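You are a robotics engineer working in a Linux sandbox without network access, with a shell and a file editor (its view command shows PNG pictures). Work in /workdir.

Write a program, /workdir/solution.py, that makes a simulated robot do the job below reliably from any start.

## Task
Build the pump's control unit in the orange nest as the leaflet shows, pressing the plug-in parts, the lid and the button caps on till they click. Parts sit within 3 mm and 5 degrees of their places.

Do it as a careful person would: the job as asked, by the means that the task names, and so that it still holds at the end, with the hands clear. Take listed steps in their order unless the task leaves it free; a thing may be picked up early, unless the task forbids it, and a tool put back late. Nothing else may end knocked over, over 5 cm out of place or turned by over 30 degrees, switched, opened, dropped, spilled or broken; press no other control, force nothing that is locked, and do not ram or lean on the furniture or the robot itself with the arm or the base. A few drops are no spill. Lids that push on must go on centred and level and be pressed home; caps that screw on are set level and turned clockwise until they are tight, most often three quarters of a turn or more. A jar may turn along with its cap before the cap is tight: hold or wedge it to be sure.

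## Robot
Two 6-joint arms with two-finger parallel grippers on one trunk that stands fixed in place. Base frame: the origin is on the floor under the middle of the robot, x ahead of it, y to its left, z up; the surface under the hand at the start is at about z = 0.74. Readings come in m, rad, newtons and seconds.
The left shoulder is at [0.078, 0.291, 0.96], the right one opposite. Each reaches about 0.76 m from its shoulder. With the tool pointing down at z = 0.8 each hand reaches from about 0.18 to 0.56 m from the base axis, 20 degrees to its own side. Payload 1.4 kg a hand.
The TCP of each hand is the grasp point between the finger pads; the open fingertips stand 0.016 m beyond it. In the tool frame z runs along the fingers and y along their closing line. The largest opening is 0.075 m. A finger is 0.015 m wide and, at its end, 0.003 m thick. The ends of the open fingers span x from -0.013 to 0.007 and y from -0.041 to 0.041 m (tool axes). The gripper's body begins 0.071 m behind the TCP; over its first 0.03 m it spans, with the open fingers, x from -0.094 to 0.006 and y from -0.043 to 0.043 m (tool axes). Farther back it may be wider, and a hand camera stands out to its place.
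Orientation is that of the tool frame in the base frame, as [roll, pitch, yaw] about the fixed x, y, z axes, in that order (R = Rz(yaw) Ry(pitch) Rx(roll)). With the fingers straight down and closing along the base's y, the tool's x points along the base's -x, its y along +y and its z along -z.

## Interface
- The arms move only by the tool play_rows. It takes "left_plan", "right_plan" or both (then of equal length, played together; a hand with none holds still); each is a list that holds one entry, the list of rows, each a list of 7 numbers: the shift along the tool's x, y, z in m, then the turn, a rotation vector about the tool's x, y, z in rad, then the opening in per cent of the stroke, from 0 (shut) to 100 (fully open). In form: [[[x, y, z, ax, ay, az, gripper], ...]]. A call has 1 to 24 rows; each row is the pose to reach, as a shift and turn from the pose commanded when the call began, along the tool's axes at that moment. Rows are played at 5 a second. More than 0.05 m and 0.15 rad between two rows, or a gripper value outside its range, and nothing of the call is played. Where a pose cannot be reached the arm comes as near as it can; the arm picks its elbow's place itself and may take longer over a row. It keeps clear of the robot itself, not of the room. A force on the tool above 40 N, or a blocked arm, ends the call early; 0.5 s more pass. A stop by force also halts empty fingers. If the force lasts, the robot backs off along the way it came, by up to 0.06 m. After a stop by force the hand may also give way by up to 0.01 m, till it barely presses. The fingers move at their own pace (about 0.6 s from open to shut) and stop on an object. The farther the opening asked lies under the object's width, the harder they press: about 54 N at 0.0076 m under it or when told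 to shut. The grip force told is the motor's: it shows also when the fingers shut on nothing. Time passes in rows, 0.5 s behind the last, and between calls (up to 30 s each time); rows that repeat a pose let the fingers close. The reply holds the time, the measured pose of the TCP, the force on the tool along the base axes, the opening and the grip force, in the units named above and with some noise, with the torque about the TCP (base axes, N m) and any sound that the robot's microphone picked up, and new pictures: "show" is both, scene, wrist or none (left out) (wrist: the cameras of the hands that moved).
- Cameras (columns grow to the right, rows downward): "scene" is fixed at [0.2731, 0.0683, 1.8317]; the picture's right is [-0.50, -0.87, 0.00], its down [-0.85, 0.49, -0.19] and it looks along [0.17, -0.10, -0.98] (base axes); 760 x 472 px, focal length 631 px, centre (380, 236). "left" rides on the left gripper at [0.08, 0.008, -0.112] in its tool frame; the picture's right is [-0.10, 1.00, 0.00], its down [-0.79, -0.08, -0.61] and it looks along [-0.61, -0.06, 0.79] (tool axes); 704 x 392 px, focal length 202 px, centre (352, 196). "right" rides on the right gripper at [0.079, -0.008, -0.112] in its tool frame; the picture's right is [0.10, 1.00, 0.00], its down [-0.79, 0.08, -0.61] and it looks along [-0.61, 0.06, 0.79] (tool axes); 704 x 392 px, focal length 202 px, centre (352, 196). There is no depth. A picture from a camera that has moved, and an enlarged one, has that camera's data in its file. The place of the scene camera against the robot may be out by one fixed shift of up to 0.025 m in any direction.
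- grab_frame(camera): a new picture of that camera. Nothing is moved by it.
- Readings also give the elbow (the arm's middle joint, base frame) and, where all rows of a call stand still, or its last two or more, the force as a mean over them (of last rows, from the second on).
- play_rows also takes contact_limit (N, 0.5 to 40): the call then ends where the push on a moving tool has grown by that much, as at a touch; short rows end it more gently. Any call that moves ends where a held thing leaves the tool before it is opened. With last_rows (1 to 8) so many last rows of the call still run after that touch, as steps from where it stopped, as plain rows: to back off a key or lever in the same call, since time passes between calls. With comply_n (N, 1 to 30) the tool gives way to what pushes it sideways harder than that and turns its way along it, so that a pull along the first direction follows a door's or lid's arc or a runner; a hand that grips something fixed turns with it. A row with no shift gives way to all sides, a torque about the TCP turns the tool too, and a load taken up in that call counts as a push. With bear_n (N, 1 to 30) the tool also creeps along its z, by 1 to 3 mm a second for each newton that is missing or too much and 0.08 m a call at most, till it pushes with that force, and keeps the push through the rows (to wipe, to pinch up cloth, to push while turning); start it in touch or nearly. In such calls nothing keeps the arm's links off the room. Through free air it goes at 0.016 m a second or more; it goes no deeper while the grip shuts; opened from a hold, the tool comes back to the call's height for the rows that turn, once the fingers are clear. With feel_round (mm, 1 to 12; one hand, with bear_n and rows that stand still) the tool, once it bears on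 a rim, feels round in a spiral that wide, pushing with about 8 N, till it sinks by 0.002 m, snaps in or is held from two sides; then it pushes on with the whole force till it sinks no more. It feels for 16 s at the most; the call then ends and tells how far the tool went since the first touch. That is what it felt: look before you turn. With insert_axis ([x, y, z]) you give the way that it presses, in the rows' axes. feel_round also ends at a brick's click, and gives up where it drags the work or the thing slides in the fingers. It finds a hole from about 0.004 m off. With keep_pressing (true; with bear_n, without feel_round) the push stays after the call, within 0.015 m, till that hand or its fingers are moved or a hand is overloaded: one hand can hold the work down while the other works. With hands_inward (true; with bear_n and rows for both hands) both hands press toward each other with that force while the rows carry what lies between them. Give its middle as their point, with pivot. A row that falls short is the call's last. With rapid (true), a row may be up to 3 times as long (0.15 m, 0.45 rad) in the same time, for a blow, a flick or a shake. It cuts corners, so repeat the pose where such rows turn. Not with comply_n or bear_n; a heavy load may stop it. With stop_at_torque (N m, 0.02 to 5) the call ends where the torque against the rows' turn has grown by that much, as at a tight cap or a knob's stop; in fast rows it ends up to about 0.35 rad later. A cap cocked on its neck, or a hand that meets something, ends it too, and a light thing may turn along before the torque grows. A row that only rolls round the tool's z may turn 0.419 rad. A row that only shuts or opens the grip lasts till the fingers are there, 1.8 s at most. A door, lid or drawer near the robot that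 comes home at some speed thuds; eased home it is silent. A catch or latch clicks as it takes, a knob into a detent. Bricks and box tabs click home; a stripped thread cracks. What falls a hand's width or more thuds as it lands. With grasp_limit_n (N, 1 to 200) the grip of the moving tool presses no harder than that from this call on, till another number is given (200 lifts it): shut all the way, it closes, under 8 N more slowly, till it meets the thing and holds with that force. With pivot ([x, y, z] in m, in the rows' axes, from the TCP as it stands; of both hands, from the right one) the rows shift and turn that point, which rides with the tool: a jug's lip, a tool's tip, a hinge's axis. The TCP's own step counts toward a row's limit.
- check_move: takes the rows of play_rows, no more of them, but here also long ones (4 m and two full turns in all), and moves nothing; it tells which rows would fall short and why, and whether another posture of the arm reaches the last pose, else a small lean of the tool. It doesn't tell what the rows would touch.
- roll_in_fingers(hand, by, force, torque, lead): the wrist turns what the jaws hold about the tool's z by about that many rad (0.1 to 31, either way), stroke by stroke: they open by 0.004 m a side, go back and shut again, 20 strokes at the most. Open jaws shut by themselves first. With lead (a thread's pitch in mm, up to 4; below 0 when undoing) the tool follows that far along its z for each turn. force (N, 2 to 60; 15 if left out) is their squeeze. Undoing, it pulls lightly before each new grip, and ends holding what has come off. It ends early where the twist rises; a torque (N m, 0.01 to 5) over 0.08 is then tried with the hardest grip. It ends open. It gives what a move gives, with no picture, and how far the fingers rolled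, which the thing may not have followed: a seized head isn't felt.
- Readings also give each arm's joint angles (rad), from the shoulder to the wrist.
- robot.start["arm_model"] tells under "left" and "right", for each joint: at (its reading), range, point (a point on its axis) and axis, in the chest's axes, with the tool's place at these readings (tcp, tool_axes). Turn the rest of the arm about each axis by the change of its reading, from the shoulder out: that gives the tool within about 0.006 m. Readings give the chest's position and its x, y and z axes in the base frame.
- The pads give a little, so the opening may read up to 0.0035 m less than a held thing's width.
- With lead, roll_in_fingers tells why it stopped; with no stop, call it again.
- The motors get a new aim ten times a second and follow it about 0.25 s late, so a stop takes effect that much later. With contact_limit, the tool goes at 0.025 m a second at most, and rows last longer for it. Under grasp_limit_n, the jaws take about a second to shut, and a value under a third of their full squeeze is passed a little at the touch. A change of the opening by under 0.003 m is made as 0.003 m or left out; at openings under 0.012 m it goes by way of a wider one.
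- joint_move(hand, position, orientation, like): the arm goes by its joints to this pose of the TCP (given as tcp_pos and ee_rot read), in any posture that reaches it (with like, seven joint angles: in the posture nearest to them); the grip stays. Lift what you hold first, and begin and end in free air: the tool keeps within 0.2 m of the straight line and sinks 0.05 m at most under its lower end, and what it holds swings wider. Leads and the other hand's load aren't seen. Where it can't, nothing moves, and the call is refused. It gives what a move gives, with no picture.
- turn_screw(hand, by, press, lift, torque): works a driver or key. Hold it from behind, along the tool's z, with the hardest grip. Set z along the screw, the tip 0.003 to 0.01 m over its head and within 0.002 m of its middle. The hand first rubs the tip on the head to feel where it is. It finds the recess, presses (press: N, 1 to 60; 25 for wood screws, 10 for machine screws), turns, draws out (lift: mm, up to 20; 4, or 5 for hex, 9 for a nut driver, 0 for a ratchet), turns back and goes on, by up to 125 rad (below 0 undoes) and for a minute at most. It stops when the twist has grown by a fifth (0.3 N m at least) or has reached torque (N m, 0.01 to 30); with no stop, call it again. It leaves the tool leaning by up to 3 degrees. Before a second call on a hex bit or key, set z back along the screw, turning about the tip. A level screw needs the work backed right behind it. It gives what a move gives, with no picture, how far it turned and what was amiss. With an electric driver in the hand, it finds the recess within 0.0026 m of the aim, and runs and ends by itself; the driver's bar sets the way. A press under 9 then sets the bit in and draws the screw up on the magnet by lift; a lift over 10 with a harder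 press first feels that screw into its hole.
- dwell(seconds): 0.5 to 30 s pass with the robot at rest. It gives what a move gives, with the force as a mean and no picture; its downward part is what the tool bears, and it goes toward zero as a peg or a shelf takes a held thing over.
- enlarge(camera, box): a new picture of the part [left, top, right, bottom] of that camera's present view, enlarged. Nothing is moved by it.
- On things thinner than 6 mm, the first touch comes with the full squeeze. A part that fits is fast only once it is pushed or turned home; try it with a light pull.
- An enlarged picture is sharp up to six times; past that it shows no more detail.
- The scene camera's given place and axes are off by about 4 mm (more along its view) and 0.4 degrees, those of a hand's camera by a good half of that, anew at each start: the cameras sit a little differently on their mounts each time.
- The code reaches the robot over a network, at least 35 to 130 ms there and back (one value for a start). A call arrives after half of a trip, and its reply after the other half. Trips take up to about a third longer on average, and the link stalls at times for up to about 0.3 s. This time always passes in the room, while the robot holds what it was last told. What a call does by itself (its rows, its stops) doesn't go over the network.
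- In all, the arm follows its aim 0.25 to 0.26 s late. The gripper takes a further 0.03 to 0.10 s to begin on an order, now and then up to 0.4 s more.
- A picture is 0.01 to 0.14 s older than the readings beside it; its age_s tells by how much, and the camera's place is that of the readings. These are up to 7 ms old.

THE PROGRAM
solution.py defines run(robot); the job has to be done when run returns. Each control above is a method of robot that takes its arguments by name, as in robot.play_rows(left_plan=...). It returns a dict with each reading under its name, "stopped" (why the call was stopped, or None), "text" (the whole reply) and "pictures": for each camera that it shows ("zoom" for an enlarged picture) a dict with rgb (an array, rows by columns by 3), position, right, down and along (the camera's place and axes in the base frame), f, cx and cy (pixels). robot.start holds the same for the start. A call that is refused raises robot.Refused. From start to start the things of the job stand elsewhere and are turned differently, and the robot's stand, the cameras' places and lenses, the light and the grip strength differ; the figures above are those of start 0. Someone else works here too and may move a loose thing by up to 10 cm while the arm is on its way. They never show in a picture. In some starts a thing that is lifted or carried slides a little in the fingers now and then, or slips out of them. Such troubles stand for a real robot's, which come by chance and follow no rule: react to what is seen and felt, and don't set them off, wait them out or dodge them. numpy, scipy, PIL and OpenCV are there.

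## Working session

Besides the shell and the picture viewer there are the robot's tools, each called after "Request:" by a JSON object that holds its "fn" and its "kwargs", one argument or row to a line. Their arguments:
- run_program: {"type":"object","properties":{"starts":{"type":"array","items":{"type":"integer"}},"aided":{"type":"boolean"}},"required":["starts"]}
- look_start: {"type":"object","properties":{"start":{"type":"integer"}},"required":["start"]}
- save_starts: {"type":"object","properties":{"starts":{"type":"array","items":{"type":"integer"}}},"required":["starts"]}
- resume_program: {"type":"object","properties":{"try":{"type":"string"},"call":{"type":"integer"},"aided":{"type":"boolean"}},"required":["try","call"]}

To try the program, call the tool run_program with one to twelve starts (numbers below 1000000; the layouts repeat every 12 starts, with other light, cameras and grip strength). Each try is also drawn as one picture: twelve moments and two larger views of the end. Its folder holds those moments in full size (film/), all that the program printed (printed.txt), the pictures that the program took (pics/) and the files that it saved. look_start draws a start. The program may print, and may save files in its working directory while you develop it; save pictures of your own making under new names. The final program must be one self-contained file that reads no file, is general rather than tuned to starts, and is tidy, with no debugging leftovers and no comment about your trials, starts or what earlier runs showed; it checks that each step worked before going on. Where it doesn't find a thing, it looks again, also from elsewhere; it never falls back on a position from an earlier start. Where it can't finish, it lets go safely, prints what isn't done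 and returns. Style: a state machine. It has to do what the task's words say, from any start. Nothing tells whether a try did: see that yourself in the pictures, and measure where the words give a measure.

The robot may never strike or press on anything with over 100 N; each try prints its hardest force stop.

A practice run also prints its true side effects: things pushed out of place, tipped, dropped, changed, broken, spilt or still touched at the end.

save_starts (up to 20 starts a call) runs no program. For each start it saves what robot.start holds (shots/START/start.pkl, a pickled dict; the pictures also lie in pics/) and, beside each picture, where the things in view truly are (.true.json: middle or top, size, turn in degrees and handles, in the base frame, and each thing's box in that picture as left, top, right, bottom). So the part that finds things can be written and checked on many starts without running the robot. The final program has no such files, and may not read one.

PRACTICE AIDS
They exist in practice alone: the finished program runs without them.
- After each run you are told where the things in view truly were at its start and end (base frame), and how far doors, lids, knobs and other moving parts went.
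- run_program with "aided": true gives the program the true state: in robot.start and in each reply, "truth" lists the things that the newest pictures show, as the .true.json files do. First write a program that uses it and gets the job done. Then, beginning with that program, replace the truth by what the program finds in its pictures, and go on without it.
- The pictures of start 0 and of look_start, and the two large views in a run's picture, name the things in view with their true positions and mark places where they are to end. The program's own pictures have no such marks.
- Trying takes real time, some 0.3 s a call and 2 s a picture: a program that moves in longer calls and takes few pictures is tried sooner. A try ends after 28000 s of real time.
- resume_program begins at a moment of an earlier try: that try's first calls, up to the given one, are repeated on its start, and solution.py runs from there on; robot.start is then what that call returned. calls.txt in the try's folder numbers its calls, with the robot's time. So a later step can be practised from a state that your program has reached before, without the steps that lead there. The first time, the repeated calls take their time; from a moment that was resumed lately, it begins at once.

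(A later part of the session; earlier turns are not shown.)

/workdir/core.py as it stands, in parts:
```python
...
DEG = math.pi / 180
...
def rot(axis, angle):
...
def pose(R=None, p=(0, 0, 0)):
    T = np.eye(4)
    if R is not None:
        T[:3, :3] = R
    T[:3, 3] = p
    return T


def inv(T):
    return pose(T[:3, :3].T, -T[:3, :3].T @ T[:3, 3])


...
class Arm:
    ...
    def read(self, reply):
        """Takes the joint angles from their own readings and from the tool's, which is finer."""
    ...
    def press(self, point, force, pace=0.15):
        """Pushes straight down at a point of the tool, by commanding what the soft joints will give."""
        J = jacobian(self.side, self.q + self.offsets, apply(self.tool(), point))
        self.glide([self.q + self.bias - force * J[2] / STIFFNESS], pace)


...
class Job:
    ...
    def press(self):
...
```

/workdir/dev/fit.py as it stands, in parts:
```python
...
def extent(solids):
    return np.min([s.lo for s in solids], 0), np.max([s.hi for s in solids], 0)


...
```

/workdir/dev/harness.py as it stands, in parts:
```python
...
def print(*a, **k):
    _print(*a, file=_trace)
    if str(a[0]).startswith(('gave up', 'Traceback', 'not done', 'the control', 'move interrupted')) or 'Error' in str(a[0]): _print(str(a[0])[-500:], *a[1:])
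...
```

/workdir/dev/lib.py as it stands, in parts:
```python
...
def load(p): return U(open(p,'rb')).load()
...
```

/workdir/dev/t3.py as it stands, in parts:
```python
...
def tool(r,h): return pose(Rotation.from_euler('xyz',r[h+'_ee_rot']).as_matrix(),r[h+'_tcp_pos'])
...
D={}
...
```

```bash
cd /workdir && cat runs/017_start3/trace.txt
```

```text
[46 0s 90r] survey 
left [-24.   47.8  70.2  52.    0.   85.8] 0.70 [-1.6  0.4 -0.9] [-0.5 -0.1  0.2]
left [-24.   56.3  54.9  58.8   0.1  85.8] 0.79 [-0.8  1.  -1. ] [-0.3 -0.   0.1]
left [-24.1  61.2  45.6  63.2   0.   85.9] 0.78 [-0.2  1.9 -1. ] [-0.4 -0.   0.2]
left [-24.   64.4  39.3  66.3   0.   85.8] 0.75 [ 0.3  3.4 -0.7] [-0.5 -0.   0.2]
left [-24.1  66.1  36.1  67.8   0.   85.9] 0.73 [ 1.2  4.4 -0.4] [-0.3 -0.1  0.1]
left [-24.   68.4  32.   69.9   0.   85.8] 0.72 [1.8 6.8 0.4] [-0.3 -0.1  0.2]
left [-24.   70.8  27.3  72.4   0.   85.8] 0.72 [ 4.1 11.9  1.6] [-0.3 -0.1  0.1]
left [-24.   70.7  27.1  72.3   0.   85.9] 0.72 [ 4.3 11.8  1.2] [-0.3 -0.   0.1]
left [-24.   71.6  27.2  73.    0.   85.8] 0.76 [ 4.3 12.8  1.6] [-0.5 -0.   0.2]
left [-24.   71.6  25.2  72.7   0.   85.9] 0.72 [ 4.1 11.3  0.2] [-0.7  0.1  0.1]
left [-24.   71.5  25.9  72.7   0.1  85.9] 0.72 [ 4.6 12.9  2.5] [-0.2 -0.1  0.1]
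left [-24.   68.9  30.6  70.6   0.1  85.9] 0.72 [2.  7.  0.3] [-0.4  0.   0.2]
left [-24.1  67.   35.2  68.4   0.1  85.9] 0.72 [1.8 5.4 0.8] [-0.2 -0.1  0.1]
left [-24.1  61.8  44.8  63.7   0.1  85.9] 0.79 [0.6 2.8 0.1] [-0.3 -0.1  0.1]
right [ 42.   47.7  70.   52.    0.3 -85.7] 0.76 [-2.3 -1.9 -1.6] [-0.5  0.1  0.3]
right [ 41.9  55.6  56.   58.2   0.1 -86. ] 0.76 [-2.1 -1.9 -1.5] [-0.5  0.3  0.3]
right [ 42.   61.   45.6  63.    0.1 -85.8] 0.76 [-2.4 -1.7 -1.5] [-0.5  0.3  0.4]
right [ 42.   63.6  40.7  65.4   0.1 -85.8] 0.76 [-2.6 -1.2 -1.2] [-0.5  0.3  0.4]
right [ 42.   65.4  36.7  67.5   0.1 -85.8] 0.76 [-3.2 -0.9 -1.1] [-0.5  0.4  0.4]
right [ 42.   67.6  32.6  69.4   0.1 -85.8] 0.76 [-3.8  0.  -0.8] [-0.5  0.4  0.5]
right [ 42.   70.3  27.9  72.6   0.1 -85.8] 0.76 [-5.6  2.   1.1] [-0.4  0.5  0.4]
right [ 42.   70.1  27.5  72.4   0.2 -85.8] 0.75 [-5.4  1.8 -0.4] [-0.6  0.4  0.4]
right [ 42.   71.1  25.7  73.4   0.2 -85.8] 0.75 [-6.3  3.2 -0.3] [-0.6  0.4  0.4]
right [ 42.   69.9  29.1  71.5   0.1 -85.8] 0.75 [-4.5  1.8  0.4] [-0.5  0.4  0.4]
right [ 42.   69.9  29.1  71.5   0.1 -85.8] 0.75 [-4.5  1.9  0.6] [-0.5  0.4  0.3]
right [ 42.   68.2  32.4  70.    0.1 -85.8] 0.75 [-3.1  1.3  0.5] [-0.4  0.4  0.3]
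right [ 42.1  66.3  36.2  67.9   0.1 -85.8] 0.75 [-3.3 -0.   0.3] [-0.4  0.4  0.4]
right [ 42.1  61.9  45.   63.5   0.1 -85.9] 0.75 [-2.3 -0.3  0. ] [-0.4  0.4  0.3]
gave up: end
```

```bash
cd /workdir && cat dev/t4.py | head -70; ls -la v/*.pkl; python3 - <<'EOF'
import pickle
V=pickle.load(open('v/V.pkl','rb'));print(type(V),len(V));v=V[0] if isinstance(V,list) else list(V.items())[0];print({k:(type(x),getattr(x,'shape',x if isinstance(x,(str,int,float)) else '')) for k,x in v.items()} if isinstance(v,dict) else v)
EOF
```

```text
exec(open('/workdir/dev/t3.py').read().split("if __name__")[0])
AX=[2,1,1,1,0,2]
def torques(h,q):
    F=frames(h,q)
    masses=[(1,1.2,apply(F[1],[0,0,0.132])),(2,1.0,apply(F[2],[0.12,0,0.05])),(3,0.45,apply(F[3],[0,0,-0.05])),(4,0.35,apply(F[4],[0,0,-0.03])),(5,0.7,apply(F[5],[0,0,-0.07]))]
    return np.array([sum(np.cross(p-F[j][:3,3],[0,0,-9.81*m])@F[j][:3,AX[j]] for k,m,p in masses if k>=j) for j in range(6)])
CAM=pose(None,[0.08,0,-0.113])
CMD={}
for s_ in (2,4,8,10):
    prev={}
    for n,h,T,r,t,z in pickle.load(open(f'/workdir/runs/006_start{s_}/log.pkl','rb')):
        M=tool(r,h);a=SIDE[h];CMD[(s_,r['clock'])]=(kin0.ik(h,T)-kin0.ik(h,M))*np.array([-a,1,1,1,a,a])
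def true_tool(h,q,x,mode,tau):
    tau,dq=tau
    s=SIDE[h];sg=np.array([-s,1,1,1,s,s])
    d=x[:6].copy()
    if 'g' in mode: d=d+x[12:18]*tau
    if 's' in mode: d=d+x[24:30]*np.tanh(tau/0.05)
    if 'd' in mode: d=d+x[42:48]*np.tanh(dq/0.001)
    if 'w' in mode: d=d+x[30:36]*np.sin(q)+x[36:42]*np.cos(q)
    T=frames(h,q+d*sg)[6]
    if 'b' in mode: B=pose(None,[0.06,0.3*s,0.92]);T=B@from_twist(x[18:24])@inv(B)@T
    return T@CAM@from_twist(x[6:12])@inv(CAM)
SD=np.r_[[0.03]*6,[0.003]*3,[0.005]*3,[0,0.003,0.005,0.02,0.02,0.0],[0.003]*3,[0.01]*3,[0.01]*6,[0.01]*12,[0.005]*6]
def solve(s,mode,verbose=False):
    obs=D[s];keys=sorted({(n,tuple(t['centre'])) for n,h,X,r,t in obs})
    init={}
    pre=[]
    for n,h,X,r,t in obs:
        k=(n,tuple(t['centre']));c=np.mean(extent(PM[n][0](PM[n][1])),0)
        R=rot('z',t['yaw']*DEG);p=t['centre']-R@c;init[k]=np.array([p[0],p[1],t['yaw']*DEG])
        if n=='nest': init[k]=np.array([X[0,3],X[1,3],math.atan2(X[1,0],X[0,0])])
        M=tool(r,h);q=kin0.ik(h,M);pre.append((keys.index(k),h,q,inv(M)@X,(torques(h,q),CMD[(s,r['clock'])]),n))
    N=len(SD)
    def res(v,det=False):
        out=[];xs={'left':v[:N]*SD,'right':v[N:2*N]*SD};o=v[2*N:-1].reshape(-1,3)
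        for i,h,q,rel,tau,n in pre:
            a=init[keys[i]]+o[i]*[0.001,0.001,0.01]
            Xt=pose(rot('z',a[2]),[a[0],a[1],0.74+(0.008+v[-1]*0.001 if n=='nest' else 0)])
            Xp=true_tool(h,q,xs[h],mode,tau)@rel
            out.append(np.r_[(Xp[:3,3]-Xt[:3,3])*1000,np.degrees(to_twist(Xp@inv(Xt))[3:])])
        out=np.array(out)
        if det: return out,xs,v[-1]
        pr=np.array([[0.03,0.03,0.05] if k[0]=='nest' else [2,2,1.5] for k in keys])
        return np.r_[(out/[0.5,0.5,0.5,0.15,0.15,0.15]).ravel(),v[:2*N],(o*pr).ravel(),v[-1]*0.3]
    r=least_squares(res,np.zeros(2*N+3*len(keys)+1),method='lm',max_nfev=500)
    r=least_squares(res,r.x,loss='soft_l1',f_scale=2,max_nfev=8)
    out,xs,nz=res(r.x,True)
    print(s,mode,'mad',np.median(np.abs(out),0)*1.48,'nestz',round(8+nz,2))
    if verbose:
        for h in xs: print('   ',h,'off',np.degrees(xs[h][:6]),'cam',xs[h][6:9]*1000,np.degrees(xs[h][9:12]),'sag',np.degrees(xs[h][12:18]),'bl',np.degrees(xs[h][24:30]),'dir',np.degrees(xs[h][42:48]))
    return out,pre
if __name__=='__main__':
  for s in (2,4,8,10):
    for mode in ('','g','gd','gsd'): solve(s,mode,mode in('gsd',))
-rw-r--r-- 1 agent agent    457 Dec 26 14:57 v/MT.pkl
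-rw-r--r-- 1 agent agent   2556 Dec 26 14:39 v/P.pkl
-rw-r--r-- 1 agent agent 715527 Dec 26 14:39 v/V.pkl
<class 'dict'> 10
('nest', [[array([[ 0.00736178,  0.99908204,  0.04220039,  0.51967611],
       [-0.99997083,  0.00726923,  0.00234604,  0.00325218],
       [ 0.00203713, -0.04221643,  0.99910641,  0.74471891],
       [ 0.        ,  0.        ,  0.        ,  1.        ]]), np.float64(0.746385894915918), 2, 'left', {'stopped': None, 'text': 'clock: 3.3\nleft_tcp_pos: [0.4479, -0.0027, 0.9124]\nleft_ee_rot: [2.883, 0.585, 2.0]\nleft_contact_force: [0.2, -0.1, 0.1]\nleft_wrist_torque: [-0.03, 0.03, 0.04]\nleft_gripper_width: 0.0749\nleft_gripper_force: 0.1\nleft_joint angles: [0.695, 0.468, 0.0, 1.604, 0.436, 1.569, -0.37]\nleft_elbow: [0.1671, 0.211, 1.1962]\nright_tcp_pos: [0.2816, -0.4816, 0.9333]\nright_ee_rot: [-3.138, 0.016, 2.438]\nright_contact_force: [-0.5, 0.4, 0.8]\nright_wrist_torque: [-0.03, 0.02, 0.0]\nright_gripper_width: 0.0749\nright_gripper_force: 0.1\nright_joint angles: [-0.688, 0.222, 0.0, 1.761, 1.143, 1.574, 0.017]\nright_elbow: [0.12, -0.3498, 1.218]\nchest position: [-0.0002, 0.0001, 0.9599]\nchest axes: [[1.0, 0.0, 0.0], [0.0, 1.0, 0.0], [0.0, 0.0, 1.0]]', 'clock': 3.3, 'left_tcp_pos': [0.4479, -0.0027, 0.9124], 'left_ee_rot': [2.883, 0.585, 2.0], 'left_contact_force': [0.2, -0.1, 0.1], 'left_wrist_torque': [-0.03, 0.03, 0.04], 'left_gripper_width': 0.0749, 'left_gripper_force': 0.1, 'left_joint angles': [0.695, 0.468, 0.0, 1.604, 0.436, 1.569, -0.37], 'left_elbow': [0.1671, 0.211, 1.1962], 'right_tcp_pos': [0.2816, -0.4816, 0.9333], 'right_ee_rot': [-3.138, 0.016, 2.438], 'right_contact_force': [-0.5, 0.4, 0.8], 'right_wrist_torque': [-0.03, 0.02, 0.0], 'right_gripper_width': 0.0749, 'right_gripper_force': 0.1, 'right_joint angles': [-0.688,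 0.222, 0.0, 1.761, 1.143, 1.574, 0.017], 'right_elbow': [0.12, -0.3498, 1.218], 'chest position': [-0.0002, 0.0001, 0.9599], 'chest axes': [[1.0, 0.0, 0.0], [0.0, 1.0, 0.0], [0.0, 0.0, 1.0]], 'truth': [{'name': 'black case', 'centre': [0.371, 0.178, 0.75], 'size': [0.136, 0.104, 0.02], 'yaw': 32.0, 'tilt': 0, 'foot_top_z': [0.74, 0.76]}, {'name': 'heat sink', 'centre': [0.604, 0.142, 0.756], 'size': [0.014, 0.06, 0.032], 'yaw': 25.0, 'tilt': 0, 'foot_top_z': [0.74, 0.772]}, {'name': 'circuit board', 'centre': [0.568, 0.247, 0.754], 'size': [0.103, 0.09, 0.028], 'yaw': -165.0, 'tilt': 0, 'foot_top_z': [0.74, 0.767]}, {'name': 'capacitor', 'centre': [0.306, -0.282, 0.75], 'size': [0.02, 0.02, 0.03], 'yaw': 76.0, 'tilt': 90, 'foot_top_z': [0.74, 0.76]}, {'name': 'relay', 'centre': [0.361, -0.397, 0.746], 'size': [0.022, 0.013, 0.024], 'yaw': 145.0, 'tilt': 90, 'foot_top_z': [0.74, 0.753]}, {'name': 'fuse carrier', 'centre': [0.439, -0.438, 0.746], 'size': [0.024, 0.012, 0.019], 'yaw': -12.0, 'tilt': 90, 'foot_top_z': [0.74, 0.752]}, {'name': 'number display', 'centre': [0.239, -0.108, 0.749], 'size': [0.04, 0.022, 0.034], 'yaw': -114.0, 'tilt': 77, 'foot_top_z': [0.735, 0.764]}, {'name': 'blue lid', 'centre': [0.584, -0.218, 0.763], 'size': [0.136, 0.122, 0.046], 'yaw': 105.0, 'tilt': 0, 'foot_top_z': [0.74, 0.786]}, {'name': 'red button cap', 'centre': [0.607, -0.456, 0.746], 'size': [0.016, 0.016, 0.012], 'yaw': -14.0, 'tilt': 0, 'foot_top_z': [0.74, 0.752]}, {'name': 'yellow button cap', 'centre': [0.456, -0.261, 0.746], 'size': [0.016, 0.016, 0.012], 'yaw': 115.0, 'tilt': 0, 'foot_top_z': [0.74, 0.752]}, {'name': 'white button cap', 'centre': [0.262, -0.201, 0.746], 'size': [0.016, 0.016, 0.012], 'yaw': -171.0, 'tilt': 0, 'foot_top_z': [0.74, 0.752]}, {'name': 'white button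 cap', 'centre': [0.342, -0.138, 0.746], 'size': [0.016, 0.016, 0.012], 'yaw': 176.0, 'tilt': 0, 'foot_top_z': [0.74, 0.752]}, {'name': 'leaflet', 'centre': [0.775, 0.034, 0.873], 'size': [0.42, 0.193, 0.265], 'yaw': -90.0, 'tilt': 0, 'foot_top_z': [0.74, 1.005]}], 'pictures': {}}, {'centre': [0.5047500849190028, -0.03138346379585115, 0.755], 'yaw': -90, 'tilt': 0, 'name': 'nest'}], [array([[ 0.00450812,  0.9993042 ,  0.03702426,  0.51926359],
       [-0.99998907,  0.0044591 ,  0.0014065 , -0.00331191],
       [ 0.00124043, -0.0370302 ,  0.99931338,  0.7457568 ],
       [ 0.        ,  0.        ,  0.        ,  1.        ]]), np.float64(0.6467165540274283), 2, 'left', {'stopped': None, 'text': 'clock: 4.3\nleft_tcp_pos: [0.4567, -0.0397, 0.8705]\nleft_ee_rot: [2.717, 0.302, 1.491]\nleft_contact_force: [-0.8, 1.6, 0.0]\nleft_wrist_torque: [-0.02, 0.04, 0.04]\nleft_gripper_width: 0.0749\nleft_gripper_force: 0.2\nleft_joint angles: [0.789, 0.689, 0.0, 1.405, 0.534, 1.632, -0.813]\nleft_elbow: [0.1929, 0.1669, 1.164]\nright_tcp_pos: [0.2815, -0.4816, 0.9333]\nright_ee_rot: [-3.138, 0.016, 2.438]\nright_contact_force: [0.2, -0.1, 0.5]\nright_wrist_torque: [-0.01, 0.02, -0.01]\nright_gripper_width: 0.0749\nright_gripper_force: 0.1\nright_joint angles: [-0.688, 0.222, 0.0, 1.761, 1.143, 1.574, 0.017]\nright_elbow: [0.12, -0.3498, 1.218]\nchest position: [-0.0002, 0.0001, 0.9599]\nchest axes: [[1.0, 0.0, 0.0], [0.0, 1.0, 0.0], [0.0, 0.0, 1.0]]', 'clock': 4.3, 'left_tcp_pos': [0.4567, -0.0397, 0.8705], 'left_ee_rot': [2.717, 0.302, 1.491], 'left_contact_force': [-0.8, 1.6, 0.0], 'left_wrist_torque': [-0.02, 0.04, 0.04], 'left_gripper_width': 0.0749, 'left_gripper_force': 0.2, 'left_joint angles': [0.789, 0.689, 0.0, 1.405, 0.534, 1.632, -0.813], 'left_elbow': [0.1929, 0.1669, 1.164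], 'right_tcp_pos': [0.2815, -0.4816, 0.9333], 'right_ee_rot': [-3.138, 0.016, 2.438], 'right_contact_force': [0.2, -0.1, 0.5], 'right_wrist_torque': [-0.01, 0.02, -0.01], 'right_gripper_width': 0.0749, 'right_gripper_force': 0.1, 'right_joint angles': [-0.688, 0.222, 0.0, 1.761, 1.143, 1.574, 0.017], 'right_elbow': [0.12, -0.3498, 1.218], 'chest position': [-0.0002, 0.0001, 0.9599], 'chest axes': [[1.0, 0.0, 0.0], [0.0, 1.0, 0.0], [0.0, 0.0, 1.0]], 'truth': [{'name': 'black case', 'centre': [0.371, 0.178, 0.75], 'size': [0.136, 0.104, 0.02], 'yaw': 32.0, 'tilt': 0, 'foot_top_z': [0.74, 0.76]}, {'name': 'heat sink', 'centre': [0.604, 0.142, 0.756], 'size': [0.014, 0.06, 0.032], 'yaw': 25.0, 'tilt': 0, 'foot_top_z': [0.74, 0.772]}, {'name': 'circuit board', 'centre': [0.568, 0.247, 0.754], 'size': [0.103, 0.09, 0.028], 'yaw': -165.0, 'tilt': 0, 'foot_top_z': [0.74, 0.767]}, {'name': 'capacitor', 'centre': [0.306, -0.282, 0.75], 'size': [0.02, 0.02, 0.03], 'yaw': 76.0, 'tilt': 90, 'foot_top_z': [0.74, 0.76]}, {'name': 'relay', 'centre': [0.361, -0.397, 0.746], 'size': [0.022, 0.013, 0.024], 'yaw': 145.0, 'tilt': 90, 'foot_top_z': [0.74, 0.753]}, {'name': 'fuse carrier', 'centre': [0.439, -0.438, 0.746], 'size': [0.024, 0.012, 0.019], 'yaw': -12.0, 'tilt': 90, 'foot_top_z': [0.74, 0.752]}, {'name': 'number display', 'centre': [0.239, -0.108, 0.749], 'size': [0.04, 0.022, 0.034], 'yaw': -114.0, 'tilt': 77, 'foot_top_z': [0.735, 0.764]}, {'name': 'blue lid', 'centre': [0.584, -0.218, 0.763], 'size': [0.136, 0.122, 0.046], 'yaw': 105.0, 'tilt': 0, 'foot_top_z': [0.74, 0.786]}, {'name': 'red button cap', 'centre': [0.607, -0.456, 0.746], 'size': [0.016, 0.016, 0.012], 'yaw': -14.0, 'tilt': 0, 'foot_top_z': [0.74, 0.752]}, {'name': 'yellow button cap', 'centre': [0.456, -0.261,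 0.746], 'size': [0.016, 0.016, 0.012], 'yaw': 115.0, 'tilt': 0, 'foot_top_z': [0.74, 0.752]}, {'name': 'white button cap', 'centre': [0.262, -0.201, 0.746], 'size': [0.016, 0.016, 0.012], 'yaw': -171.0, 'tilt': 0, 'foot_top_z': [0.74, 0.752]}, {'name': 'white button cap', 'centre': [0.342, -0.138, 0.746], 'size': [0.016, 0.016, 0.012], 'yaw': 176.0, 'tilt': 0, 'foot_top_z': [0.74, 0.752]}, {'name': 'leaflet', 'centre': [0.775, 0.034, 0.873], 'size': [0.42, 0.193, 0.265], 'yaw': -90.0, 'tilt': 0, 'foot_top_z': [0.74, 1.005]}], 'pictures': {}}, {'centre': [0.5047500849190028, -0.03138346379585115, 0.755], 'yaw': -90, 'tilt': 0, 'name': 'nest'}], [array([[ 1.63061885e-02,  9.98914302e-01,  4.36385870e-02,
         5.19181292e-01],
       [-9.99866083e-01,  1.63511791e-02, -6.74215417e-04,
         6.14856393e-03],
       [-1.38702578e-03, -4.36217492e-02,  9.99047156e-01,
         7.47122979e-01],
       [ 0.00000000e+00,  0.00000000e+00,  0.00000000e+00,
         1.00000000e+00]]), np.float64(0.5346915062731955), 2, 'left', {'stopped': None, 'text': 'clock: 6.0\nleft_tcp_pos: [0.4469, -0.0246, 0.8456]\nleft_ee_rot: [-2.721, 0.436, -2.348]\nleft_contact_force: [0.8, -1.6, 0.2]\nleft_wrist_torque: [0.02, 0.04, -0.02]\nleft_gripper_width: 0.0749\nleft_gripper_force: 0.1\nleft_joint angles: [0.742, 0.621, 0.0, 1.627, 0.421, 1.951, 1.349]\nleft_elbow: [0.1879, 0.1831, 1.175]\nright_tcp_pos: [0.2815, -0.4816, 0.9332]\nright_ee_rot: [-3.138, 0.016, 2.438]\nright_contact_force: [0.1, -0.2, 0.1]\nright_wrist_torque: [-0.02, 0.0, 0.03]\nright_gripper_width: 0.0749\nright_gripper_force: 0.1\nright_joint angles: [-0.688, 0.222, 0.0, 1.761, 1.143, 1.574, 0.017]\nright_elbow: [0.12, -0.3498, 1.218]\nchest position: [-0.0002, 0.0001, 0.9599]\nchest axes: [[1.0, 0.0, 0.0], [0.0, 1.0, 0.0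], [0.0, 0.0, 1.0]]', 'clock': 6.0, 'left_tcp_pos': [0.4469, -0.0246, 0.8456], 'left_ee_rot': [-2.721, 0.436, -2.348], 'left_contact_force': [0.8, -1.6, 0.2], 'left_wrist_torque': [0.02, 0.04, -0.02], 'left_gripper_width': 0.0749, 'left_gripper_force': 0.1, 'left_joint angles': [0.742, 0.621, 0.0, 1.627, 0.421, 1.951, 1.349], 'left_elbow': [0.1879, 0.1831, 1.175], 'right_tcp_pos': [0.2815, -0.4816, 0.9332], 'right_ee_rot': [-3.138, 0.016, 2.438], 'right_contact_force': [0.1, -0.2, 0.1], 'right_wrist_torque': [-0.02, 0.0, 0.03], 'right_gripper_width': 0.0749, 'right_gripper_force': 0.1, 'right_joint angles': [-0.688, 0.222, 0.0, 1.761, 1.143, 1.574, 0.017], 'right_elbow': [0.12, -0.3498, 1.218], 'chest position': [-0.0002, 0.0001, 0.9599], 'chest axes': [[1.0, 0.0, 0.0], [0.0, 1.0, 0.0], [0.0, 0.0, 1.0]], 'truth': [{'name': 'black case', 'centre': [0.371, 0.178, 0.75], 'size': [0.136, 0.104, 0.02], 'yaw': 32.0, 'tilt': 0, 'foot_top_z': [0.74, 0.76]}, {'name': 'heat sink', 'centre': [0.604, 0.142, 0.756], 'size': [0.014, 0.06, 0.032], 'yaw': 25.0, 'tilt': 0, 'foot_top_z': [0.74, 0.772]}, {'name': 'circuit board', 'centre': [0.568, 0.247, 0.754], 'size': [0.103, 0.09, 0.028], 'yaw': -165.0, 'tilt': 0, 'foot_top_z': [0.74, 0.767]}, {'name': 'capacitor', 'centre': [0.306, -0.282, 0.75], 'size': [0.02, 0.02, 0.03], 'yaw': 76.0, 'tilt': 90, 'foot_top_z': [0.74, 0.76]}, {'name': 'relay', 'centre': [0.361, -0.397, 0.746], 'size': [0.022, 0.013, 0.024], 'yaw': 145.0, 'tilt': 90, 'foot_top_z': [0.74, 0.753]}, {'name': 'fuse carrier', 'centre': [0.439, -0.438, 0.746], 'size': [0.024, 0.012, 0.019], 'yaw': -12.0, 'tilt': 90, 'foot_top_z': [0.74, 0.752]}, {'name': 'number display', 'centre': [0.239, -0.108, 0.749], 'size': [0.04, 0.022, 0.034], 'yaw': -114.0, 'tilt': 77, 'foot_top_z':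 [0.735, 0.764]}, {'name': 'blue lid', 'centre': [0.584, -0.218, 0.763], 'size': [0.136, 0.122, 0.046], 'yaw': 105.0, 'tilt': 0, 'foot_top_z': [0.74, 0.786]}, {'name': 'red button cap', 'centre': [0.607, -0.456, 0.746], 'size': [0.016, 0.016, 0.012], 'yaw': -14.0, 'tilt': 0, 'foot_top_z': [0.74, 0.752]}, {'name': 'yellow button cap', 'centre': [0.456, -0.261, 0.746], 'size': [0.016, 0.016, 0.012], 'yaw': 115.0, 'tilt': 0, 'foot_top_z': [0.74, 0.752]}, {'name': 'white button cap', 'centre': [0.262, -0.201, 0.746], 'size': [0.016, 0.016, 0.012], 'yaw': -171.0, 'tilt': 0, 'foot_top_z': [0.74, 0.752]}, {'name': 'white button cap', 'centre': [0.342, -0.138, 0.746], 'size': [0.016, 0.016, 0.012], 'yaw': 176.0, 'tilt': 0, 'foot_top_z': [0.74, 0.752]}, {'name': 'leaflet', 'centre': [0.775, 0.034, 0.873], 'size': [0.42, 0.193, 0.265], 'yaw': -90.0, 'tilt': 0, 'foot_top_z': [0.74, 1.005]}], 'pictures': {}}, {'centre': [0.5047500849190028, -0.03138346379585115, 0.755], 'yaw': -90, 'tilt': 0, 'name': 'nest'}], [array([[ 7.47217758e-03,  9.98863942e-01,  4.70637085e-02,
< truncated lines 74-267 >
...2]\nleft_gripper_width: 0.0749\nleft_gripper_force: 0.0\nleft_joint angles: [-0.684, 0.246, 0.0, 1.758, 1.136, 1.58, 0.017]\nleft_elbow: [0.1252, 0.3529, 1.2161]\nright_tcp_pos: [0.5015, 0.0249, 0.8894]\nright_ee_rot: [-3.056, 0.663, -1.967]\nright_contact_force: [-0.7, -0.1, 0.0]\nright_wrist_torque: [0.01, -0.07, 0.01]\nright_gripper_width: 0.0749\nright_gripper_force: 0.0\nright_joint angles: [0.588, 0.719, 0.0, 1.299, 0.506, 1.297, -0.471]\nright_elbow: [0.2211, -0.1931, 1.159]\nchest position: [0.0, -0.0001, 0.96]\nchest axes: [[1.0, 0.0, 0.0], [0.0, 1.0, 0.0], [0.0, 0.0, 1.0]]', 'clock': 42.6, 'left_tcp_pos': [0.2827, 0.483, 0.9276], 'left_ee_rot': [3.133, 0.002, -2.438], 'left_contact_force':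 [1.0, -0.3, -0.1], 'left_wrist_torque': [0.0, -0.03, 0.02], 'left_gripper_width': 0.0749, 'left_gripper_force': 0.0, 'left_joint angles': [-0.684, 0.246, 0.0, 1.758, 1.136, 1.58, 0.017], 'left_elbow': [0.1252, 0.3529, 1.2161], 'right_tcp_pos': [0.5015, 0.0249, 0.8894], 'right_ee_rot': [-3.056, 0.663, -1.967], 'right_contact_force': [-0.7, -0.1, 0.0], 'right_wrist_torque': [0.01, -0.07, 0.01], 'right_gripper_width': 0.0749, 'right_gripper_force': 0.0, 'right_joint angles': [0.588, 0.719, 0.0, 1.299, 0.506, 1.297, -0.471], 'right_elbow': [0.2211, -0.1931, 1.159], 'chest position': [0.0, -0.0001, 0.96], 'chest axes': [[1.0, 0.0, 0.0], [0.0, 1.0, 0.0], [0.0, 0.0, 1.0]], 'truth': [{'name': 'black case', 'centre': [0.273, 0.223, 0.75], 'size': [0.136, 0.104, 0.02], 'yaw': -58.0, 'tilt': 0, 'foot_top_z': [0.74, 0.76]}, {'name': 'heat sink', 'centre': [0.625, 0.314, 0.756], 'size': [0.014, 0.06, 0.032], 'yaw': 114.0, 'tilt': 0, 'foot_top_z': [0.74, 0.772]}, {'name': 'circuit board', 'centre': [0.477, 0.449, 0.754], 'size': [0.103, 0.09, 0.028], 'yaw': -172.0, 'tilt': 0, 'foot_top_z': [0.74, 0.767]}, {'name': 'capacitor', 'centre': [0.682, 0.116, 0.75], 'size': [0.02, 0.02, 0.03], 'yaw': -162.0, 'tilt': 90, 'foot_top_z': [0.74, 0.76]}, {'name': 'relay', 'centre': [0.254, 0.014, 0.746], 'size': [0.022, 0.013, 0.024], 'yaw': 167.0, 'tilt': 90, 'foot_top_z': [0.74, 0.753]}, {'name': 'fuse carrier', 'centre': [0.361, -0.1, 0.746], 'size': [0.024, 0.012, 0.019], 'yaw': -77.0, 'tilt': 90, 'foot_top_z': [0.74, 0.752]}, {'name': 'number display', 'centre': [0.4, -0.042, 0.749], 'size': [0.04, 0.022, 0.034], 'yaw': 8.0, 'tilt': 77, 'foot_top_z': [0.735, 0.764]}, {'name': 'blue lid', 'centre': [0.628, -0.172, 0.763], 'size': [0.136, 0.122, 0.046], 'yaw': 99.0, 'tilt': 0, 'foot_top_z': [0.74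, 0.786]}, {'name': 'red button cap', 'centre': [0.457, -0.154, 0.746], 'size': [0.016, 0.016, 0.012], 'yaw': -152.0, 'tilt': 0, 'foot_top_z': [0.74, 0.752]}, {'name': 'yellow button cap', 'centre': [0.557, -0.377, 0.746], 'size': [0.016, 0.016, 0.012], 'yaw': 148.0, 'tilt': 0, 'foot_top_z': [0.74, 0.752]}, {'name': 'white button cap', 'centre': [0.504, -0.074, 0.746], 'size': [0.016, 0.016, 0.012], 'yaw': 106.0, 'tilt': 0, 'foot_top_z': [0.74, 0.752]}, {'name': 'white button cap', 'centre': [0.639, 0.036, 0.746], 'size': [0.016, 0.016, 0.012], 'yaw': 42.0, 'tilt': 0, 'foot_top_z': [0.74, 0.752]}, {'name': 'leaflet', 'centre': [0.828, 0.121, 0.873], 'size': [0.42, 0.193, 0.265], 'yaw': -89.0, 'tilt': 0, 'foot_top_z': [0.74, 1.005]}], 'pictures': {}}, {'centre': [0.5358486074532255, 0.0902061692584786, 0.755], 'yaw': -90, 'tilt': 0, 'name': 'nest'}], [array([[ 6.57691429e-04,  9.99883479e-01,  1.52510868e-02,
         5.22321123e-01],
       [-9.99797663e-01,  9.64101203e-04, -2.00923721e-02,
         9.93421890e-02],
       [-2.01047345e-02, -1.52347864e-02,  9.99681800e-01,
         7.52762649e-01],
       [ 0.00000000e+00,  0.00000000e+00,  0.00000000e+00,
         1.00000000e+00]]), np.float64(0.6856315790542666), 10, 'right', {'stopped': None, 'text': 'clock: 43.9\nleft_tcp_pos: [0.2826, 0.4831, 0.9276]\nleft_ee_rot: [3.133, 0.002, -2.438]\nleft_contact_force: [1.3, 0.5, 0.3]\nleft_wrist_torque: [0.03, 0.01, 0.0]\nleft_gripper_width: 0.0749\nleft_gripper_force: 0.0\nleft_joint angles: [-0.684, 0.246, 0.0, 1.758, 1.138, 1.58, 0.017]\nleft_elbow: [0.1252, 0.3529, 1.2161]\nright_tcp_pos: [0.5216, 0.0581, 0.8422]\nright_ee_rot: [-2.756, 0.48, -0.902]\nright_contact_force: [-2.4, -1.7, 0.2]\nright_wrist_torque: [-0.01, -0.04, -0.05]\nright_gripper_width: 0.0749\nright_gripper_force: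 0.1\nright_joint angles: [0.597, 1.016, 0.0, 0.923, 0.806, 1.1, -1.45]\nright_elbow: [0.262, -0.163, 1.0989]\nchest position: [0.0, -0.0001, 0.96]\nchest axes: [[1.0, 0.0, 0.0], [0.0, 1.0, 0.0], [0.0, 0.0, 1.0]]', 'clock': 43.9, 'left_tcp_pos': [0.2826, 0.4831, 0.9276], 'left_ee_rot': [3.133, 0.002, -2.438], 'left_contact_force': [1.3, 0.5, 0.3], 'left_wrist_torque': [0.03, 0.01, 0.0], 'left_gripper_width': 0.0749, 'left_gripper_force': 0.0, 'left_joint angles': [-0.684, 0.246, 0.0, 1.758, 1.138, 1.58, 0.017], 'left_elbow': [0.1252, 0.3529, 1.2161], 'right_tcp_pos': [0.5216, 0.0581, 0.8422], 'right_ee_rot': [-2.756, 0.48, -0.902], 'right_contact_force': [-2.4, -1.7, 0.2], 'right_wrist_torque': [-0.01, -0.04, -0.05], 'right_gripper_width': 0.0749, 'right_gripper_force': 0.1, 'right_joint angles': [0.597, 1.016, 0.0, 0.923, 0.806, 1.1, -1.45], 'right_elbow': [0.262, -0.163, 1.0989], 'chest position': [0.0, -0.0001, 0.96], 'chest axes': [[1.0, 0.0, 0.0], [0.0, 1.0, 0.0], [0.0, 0.0, 1.0]], 'truth': [{'name': 'black case', 'centre': [0.273, 0.223, 0.75], 'size': [0.136, 0.104, 0.02], 'yaw': -58.0, 'tilt': 0, 'foot_top_z': [0.74, 0.76]}, {'name': 'heat sink', 'centre': [0.625, 0.314, 0.756], 'size': [0.014, 0.06, 0.032], 'yaw': 114.0, 'tilt': 0, 'foot_top_z': [0.74, 0.772]}, {'name': 'circuit board', 'centre': [0.477, 0.449, 0.754], 'size': [0.103, 0.09, 0.028], 'yaw': -172.0, 'tilt': 0, 'foot_top_z': [0.74, 0.767]}, {'name': 'capacitor', 'centre': [0.682, 0.116, 0.75], 'size': [0.02, 0.02, 0.03], 'yaw': -162.0, 'tilt': 90, 'foot_top_z': [0.74, 0.76]}, {'name': 'relay', 'centre': [0.254, 0.014, 0.746], 'size': [0.022, 0.013, 0.024], 'yaw': 167.0, 'tilt': 90, 'foot_top_z': [0.74, 0.753]}, {'name': 'fuse carrier', 'centre': [0.361, -0.1, 0.746], 'size': [0.024, 0.012, 0.019], 'yaw':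 -77.0, 'tilt': 90, 'foot_top_z': [0.74, 0.752]}, {'name': 'number display', 'centre': [0.4, -0.042, 0.749], 'size': [0.04, 0.022, 0.034], 'yaw': 8.0, 'tilt': 77, 'foot_top_z': [0.735, 0.764]}, {'name': 'blue lid', 'centre': [0.628, -0.172, 0.763], 'size': [0.136, 0.122, 0.046], 'yaw': 99.0, 'tilt': 0, 'foot_top_z': [0.74, 0.786]}, {'name': 'red button cap', 'centre': [0.457, -0.154, 0.746], 'size': [0.016, 0.016, 0.012], 'yaw': -152.0, 'tilt': 0, 'foot_top_z': [0.74, 0.752]}, {'name': 'yellow button cap', 'centre': [0.557, -0.377, 0.746], 'size': [0.016, 0.016, 0.012], 'yaw': 148.0, 'tilt': 0, 'foot_top_z': [0.74, 0.752]}, {'name': 'white button cap', 'centre': [0.504, -0.074, 0.746], 'size': [0.016, 0.016, 0.012], 'yaw': 106.0, 'tilt': 0, 'foot_top_z': [0.74, 0.752]}, {'name': 'white button cap', 'centre': [0.639, 0.036, 0.746], 'size': [0.016, 0.016, 0.012], 'yaw': 42.0, 'tilt': 0, 'foot_top_z': [0.74, 0.752]}, {'name': 'leaflet', 'centre': [0.828, 0.121, 0.873], 'size': [0.42, 0.193, 0.265], 'yaw': -89.0, 'tilt': 0, 'foot_top_z': [0.74, 1.005]}], 'pictures': {}}, {'centre': [0.5358486074532255, 0.0902061692584786, 0.755], 'yaw': -90, 'tilt': 0, 'name': 'nest'}], [array([[-0.00232454,  0.99977764,  0.02095861,  0.53839972],
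       [-0.99992296, -0.00257941,  0.01214176,  0.1052935 ],
       [ 0.01219312, -0.02092877,  0.99970661,  0.75453427],
       [ 0.        ,  0.        ,  0.        ,  1.        ]]), np.float64(0.22331380996568728), 10, 'right', {'stopped': None, 'text': 'clock: 45.7\nleft_tcp_pos: [0.2825, 0.483, 0.9276]\nleft_ee_rot: [3.133, 0.002, -2.438]\nleft_contact_force: [1.6, 0.8, 0.8]\nleft_wrist_torque: [0.02, 0.02, -0.01]\nleft_gripper_width: 0.0749\nleft_gripper_force: 0.1\nleft_joint angles: [-0.684, 0.246, 0.0, 1.758, 1.138, 1.58, 0.017]\nleft_elbow: [0.1252, 0.3529, 1.2161]\nright_tcp_pos: [0.5186, 0.0606, 0.8521]\nright_ee_rot: [2.77, 0.136, 2.456]\nright_contact_force: [0.8, -0.1, -0.4]\nright_wrist_torque: [-0.01, -0.02, 0.01]\nright_gripper_width: 0.0749\nright_gripper_force: 0.0\nright_joint angles: [0.6, 1.058, 0.0, 0.791, 0.899, 1.588, 1.257]\nright_elbow: [0.2659, -0.1591, 1.0898]\nchest position: [0.0, -0.0001, 0.96]\nchest axes: [[1.0, 0.0, 0.0], [0.0, 1.0, 0.0], [0.0, 0.0, 1.0]]', 'clock': 45.7, 'left_tcp_pos': [0.2825, 0.483, 0.9276], 'left_ee_rot': [3.133, 0.002, -2.438], 'left_contact_force': [1.6, 0.8, 0.8], 'left_wrist_torque': [0.02, 0.02, -0.01], 'left_gripper_width': 0.0749, 'left_gripper_force': 0.1, 'left_joint angles': [-0.684, 0.246, 0.0, 1.758, 1.138, 1.58, 0.017], 'left_elbow': [0.1252, 0.3529, 1.2161], 'right_tcp_pos': [0.5186, 0.0606, 0.8521], 'right_ee_rot': [2.77, 0.136, 2.456], 'right_contact_force': [0.8, -0.1, -0.4], 'right_wrist_torque': [-0.01, -0.02, 0.01], 'right_gripper_width': 0.0749, 'right_gripper_force': 0.0, 'right_joint angles': [0.6, 1.058, 0.0, 0.791, 0.899, 1.588, 1.257], 'right_elbow': [0.2659, -0.1591, 1.0898], 'chest position': [0.0, -0.0001, 0.96], 'chest axes': [[1.0, 0.0, 0.0], [0.0, 1.0, 0.0], [0.0, 0.0, 1.0]], 'truth':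 [{'name': 'black case', 'centre': [0.273, 0.223, 0.75], 'size': [0.136, 0.104, 0.02], 'yaw': -58.0, 'tilt': 0, 'foot_top_z': [0.74, 0.76]}, {'name': 'heat sink', 'centre': [0.625, 0.314, 0.756], 'size': [0.014, 0.06, 0.032], 'yaw': 114.0, 'tilt': 0, 'foot_top_z': [0.74, 0.772]}, {'name': 'circuit board', 'centre': [0.477, 0.449, 0.754], 'size': [0.103, 0.09, 0.028], 'yaw': -172.0, 'tilt': 0, 'foot_top_z': [0.74, 0.767]}, {'name': 'capacitor', 'centre': [0.682, 0.116, 0.75], 'size': [0.02, 0.02, 0.03], 'yaw': -162.0, 'tilt': 90, 'foot_top_z': [0.74, 0.76]}, {'name': 'relay', 'centre': [0.254, 0.014, 0.746], 'size': [0.022, 0.013, 0.024], 'yaw': 167.0, 'tilt': 90, 'foot_top_z': [0.74, 0.753]}, {'name': 'fuse carrier', 'centre': [0.361, -0.1, 0.746], 'size': [0.024, 0.012, 0.019], 'yaw': -77.0, 'tilt': 90, 'foot_top_z': [0.74, 0.752]}, {'name': 'number display', 'centre': [0.4, -0.042, 0.749], 'size': [0.04, 0.022, 0.034], 'yaw': 8.0, 'tilt': 77, 'foot_top_z': [0.735, 0.764]}, {'name': 'blue lid', 'centre': [0.628, -0.172, 0.763], 'size': [0.136, 0.122, 0.046], 'yaw': 99.0, 'tilt': 0, 'foot_top_z': [0.74, 0.786]}, {'name': 'red button cap', 'centre': [0.457, -0.154, 0.746], 'size': [0.016, 0.016, 0.012], 'yaw': -152.0, 'tilt': 0, 'foot_top_z': [0.74, 0.752]}, {'name': 'yellow button cap', 'centre': [0.557, -0.377, 0.746], 'size': [0.016, 0.016, 0.012], 'yaw': 148.0, 'tilt': 0, 'foot_top_z': [0.74, 0.752]}, {'name': 'white button cap', 'centre': [0.504, -0.074, 0.746], 'size': [0.016, 0.016, 0.012], 'yaw': 106.0, 'tilt': 0, 'foot_top_z': [0.74, 0.752]}, {'name': 'white button cap', 'centre': [0.639, 0.036, 0.746], 'size': [0.016, 0.016, 0.012], 'yaw': 42.0, 'tilt': 0, 'foot_top_z': [0.74, 0.752]}, {'name': 'leaflet', 'centre': [0.828, 0.121, 0.873], 'size': [0.42, 0.193, 0.265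], 'yaw': -89.0, 'tilt': 0, 'foot_top_z': [0.74, 1.005]}], 'pictures': {}}, {'centre': [0.5358486074532255, 0.0902061692584786, 0.755], 'yaw': -90, 'tilt': 0, 'name': 'nest'}], [array([[-0.01134652,  0.99986096,  0.01221995,  0.51616861],
       [-0.99974465, -0.01110467, -0.01968066,  0.10486884],
       [-0.01954222, -0.01244013,  0.99973164,  0.75265056],
       [ 0.        ,  0.        ,  0.        ,  1.        ]]), np.float64(0.6967269270353061), 10, 'right', {'stopped': None, 'text': 'clock: 46.8\nleft_tcp_pos: [0.2825, 0.4829, 0.9276]\nleft_ee_rot: [3.133, 0.002, -2.438]\nleft_contact_force: [0.5, 0.8, 0.1]\nleft_wrist_torque: [0.01, 0.03, 0.02]\nleft_gripper_width: 0.0749\nleft_gripper_force: 0.0\nleft_joint angles: [-0.684, 0.244, 0.0, 1.758, 1.138, 1.58, 0.017]\nleft_elbow: [0.1252, 0.3529, 1.2161]\nright_tcp_pos: [0.4889, 0.0801, 0.856]\nright_ee_rot: [2.742, 0.335, 1.948]\nright_contact_force: [1.1, 1.5, 0.3]\nright_wrist_torque: [0.0, 0.02, 0.04]\nright_gripper_width: 0.0749\nright_gripper_force: 0.0\nright_joint angles: [0.784, 1.019, 0.0, 0.84, 1.018, 2.016, 1.848]\nright_elbow: [0.233, -0.1268, 1.098]\nchest position: [0.0, -0.0001, 0.96]\nchest axes: [[1.0, 0.0, 0.0], [0.0, 1.0, 0.0], [0.0, 0.0, 1.0]]', 'clock': 46.8, 'left_tcp_pos': [0.2825, 0.4829, 0.9276], 'left_ee_rot': [3.133, 0.002, -2.438], 'left_contact_force': [0.5, 0.8, 0.1], 'left_wrist_torque': [0.01, 0.03, 0.02], 'left_gripper_width': 0.0749, 'left_gripper_force': 0.0, 'left_joint angles': [-0.684, 0.244, 0.0, 1.758, 1.138, 1.58, 0.017], 'left_elbow': [0.1252, 0.3529, 1.2161], 'right_tcp_pos': [0.4889, 0.0801, 0.856], 'right_ee_rot': [2.742, 0.335, 1.948], 'right_contact_force': [1.1, 1.5, 0.3], 'right_wrist_torque': [0.0, 0.02, 0.04], 'right_gripper_width': 0.0749, 'right_gripper_force': 0.0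, 'right_joint angles': [0.784, 1.019, 0.0, 0.84, 1.018, 2.016, 1.848], 'right_elbow': [0.233, -0.1268, 1.098], 'chest position': [0.0, -0.0001, 0.96], 'chest axes': [[1.0, 0.0, 0.0], [0.0, 1.0, 0.0], [0.0, 0.0, 1.0]], 'truth': [{'name': 'black case', 'centre': [0.273, 0.223, 0.75], 'size': [0.136, 0.104, 0.02], 'yaw': -58.0, 'tilt': 0, 'foot_top_z': [0.74, 0.76]}, {'name': 'heat sink', 'centre': [0.625, 0.314, 0.756], 'size': [0.014, 0.06, 0.032], 'yaw': 114.0, 'tilt': 0, 'foot_top_z': [0.74, 0.772]}, {'name': 'circuit board', 'centre': [0.477, 0.449, 0.754], 'size': [0.103, 0.09, 0.028], 'yaw': -172.0, 'tilt': 0, 'foot_top_z': [0.74, 0.767]}, {'name': 'capacitor', 'centre': [0.682, 0.116, 0.75], 'size': [0.02, 0.02, 0.03], 'yaw': -162.0, 'tilt': 90, 'foot_top_z': [0.74, 0.76]}, {'name': 'relay', 'centre': [0.254, 0.014, 0.746], 'size': [0.022, 0.013, 0.024], 'yaw': 167.0, 'tilt': 90, 'foot_top_z': [0.74, 0.753]}, {'name': 'fuse carrier', 'centre': [0.361, -0.1, 0.746], 'size': [0.024, 0.012, 0.019], 'yaw': -77.0, 'tilt': 90, 'foot_top_z': [0.74, 0.752]}, {'name': 'number display', 'centre': [0.4, -0.042, 0.749], 'size': [0.04, 0.022, 0.034], 'yaw': 8.0, 'tilt': 77, 'foot_top_z': [0.735, 0.764]}, {'name': 'blue lid', 'centre': [0.628, -0.172, 0.763], 'size': [0.136, 0.122, 0.046], 'yaw': 99.0, 'tilt': 0, 'foot_top_z': [0.74, 0.786]}, {'name': 'red button cap', 'centre': [0.457, -0.154, 0.746], 'size': [0.016, 0.016, 0.012], 'yaw': -152.0, 'tilt': 0, 'foot_top_z': [0.74, 0.752]}, {'name': 'yellow button cap', 'centre': [0.557, -0.377, 0.746], 'size': [0.016, 0.016, 0.012], 'yaw': 148.0, 'tilt': 0, 'foot_top_z': [0.74, 0.752]}, {'name': 'white button cap', 'centre': [0.504, -0.074, 0.746], 'size': [0.016, 0.016, 0.012], 'yaw': 106.0, 'tilt': 0, 'foot_top_z': [0.74, 0.752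]}, {'name': 'white button cap', 'centre': [0.639, 0.036, 0.746], 'size': [0.016, 0.016, 0.012], 'yaw': 42.0, 'tilt': 0, 'foot_top_z': [0.74, 0.752]}, {'name': 'leaflet', 'centre': [0.828, 0.121, 0.873], 'size': [0.42, 0.193, 0.265], 'yaw': -89.0, 'tilt': 0, 'foot_top_z': [0.74, 1.005]}], 'pictures': {}}, {'centre': [0.5358486074532255, 0.0902061692584786, 0.755], 'yaw': -90, 'tilt': 0, 'name': 'nest'}]])
```

```bash
cd /workdir
cd dev && cat > t16.py <<'EOF'
import pickle,sys
exec(open('/workdir/dev/t3.py').read().split("if __name__")[0])
rows=[]
for s in (2,4,8,10):
    for n,h,X,r,t in D[s]:
        M=tool(r,h);c=np.mean(extent(PM[n][0](PM[n][1])),0)
        R=rot('z',t['yaw']*DEG);p=t['centre']-R@c
        P=pose(R,[p[0],p[1],0.74]) if n!='nest' else pose(rot('z',math.atan2(X[1,0],X[0,0])),[X[0,3],X[1,3],0.7484])
        rows.append((s,h,n,M,inv(M)@X,P))
pickle.dump(rows,open('/workdir/v/cal.pkl','wb'))
from collections import Counter
print(Counter((r[0],r[1],r[2]) for r in rows))
EOF
python3 t16.py 2>&1 | tail -3 | cut -c1-1500
```

```text
Counter({(8, 'left', 'nest'): 9, (10, 'left', 'nest'): 8, (4, 'left', 'nest'): 7, (2, 'left', 'nest'): 6, (2, 'left', 'black case'): 5, (2, 'left', 'circuit board'): 5, (2, 'right', 'blue lid'): 5, (4, 'right', 'nest'): 5, (4, 'left', 'black case'): 5, (4, 'left', 'circuit board'): 5, (4, 'right', 'blue lid'): 5, (8, 'right', 'nest'): 5, (8, 'left', 'black case'): 5, (8, 'left', 'circuit board'): 5, (8, 'right', 'blue lid'): 5, (10, 'right', 'nest'): 5, (10, 'left', 'black case'): 5, (10, 'left', 'circuit board'): 5, (10, 'right', 'blue lid'): 5, (2, 'right', 'nest'): 3})
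```

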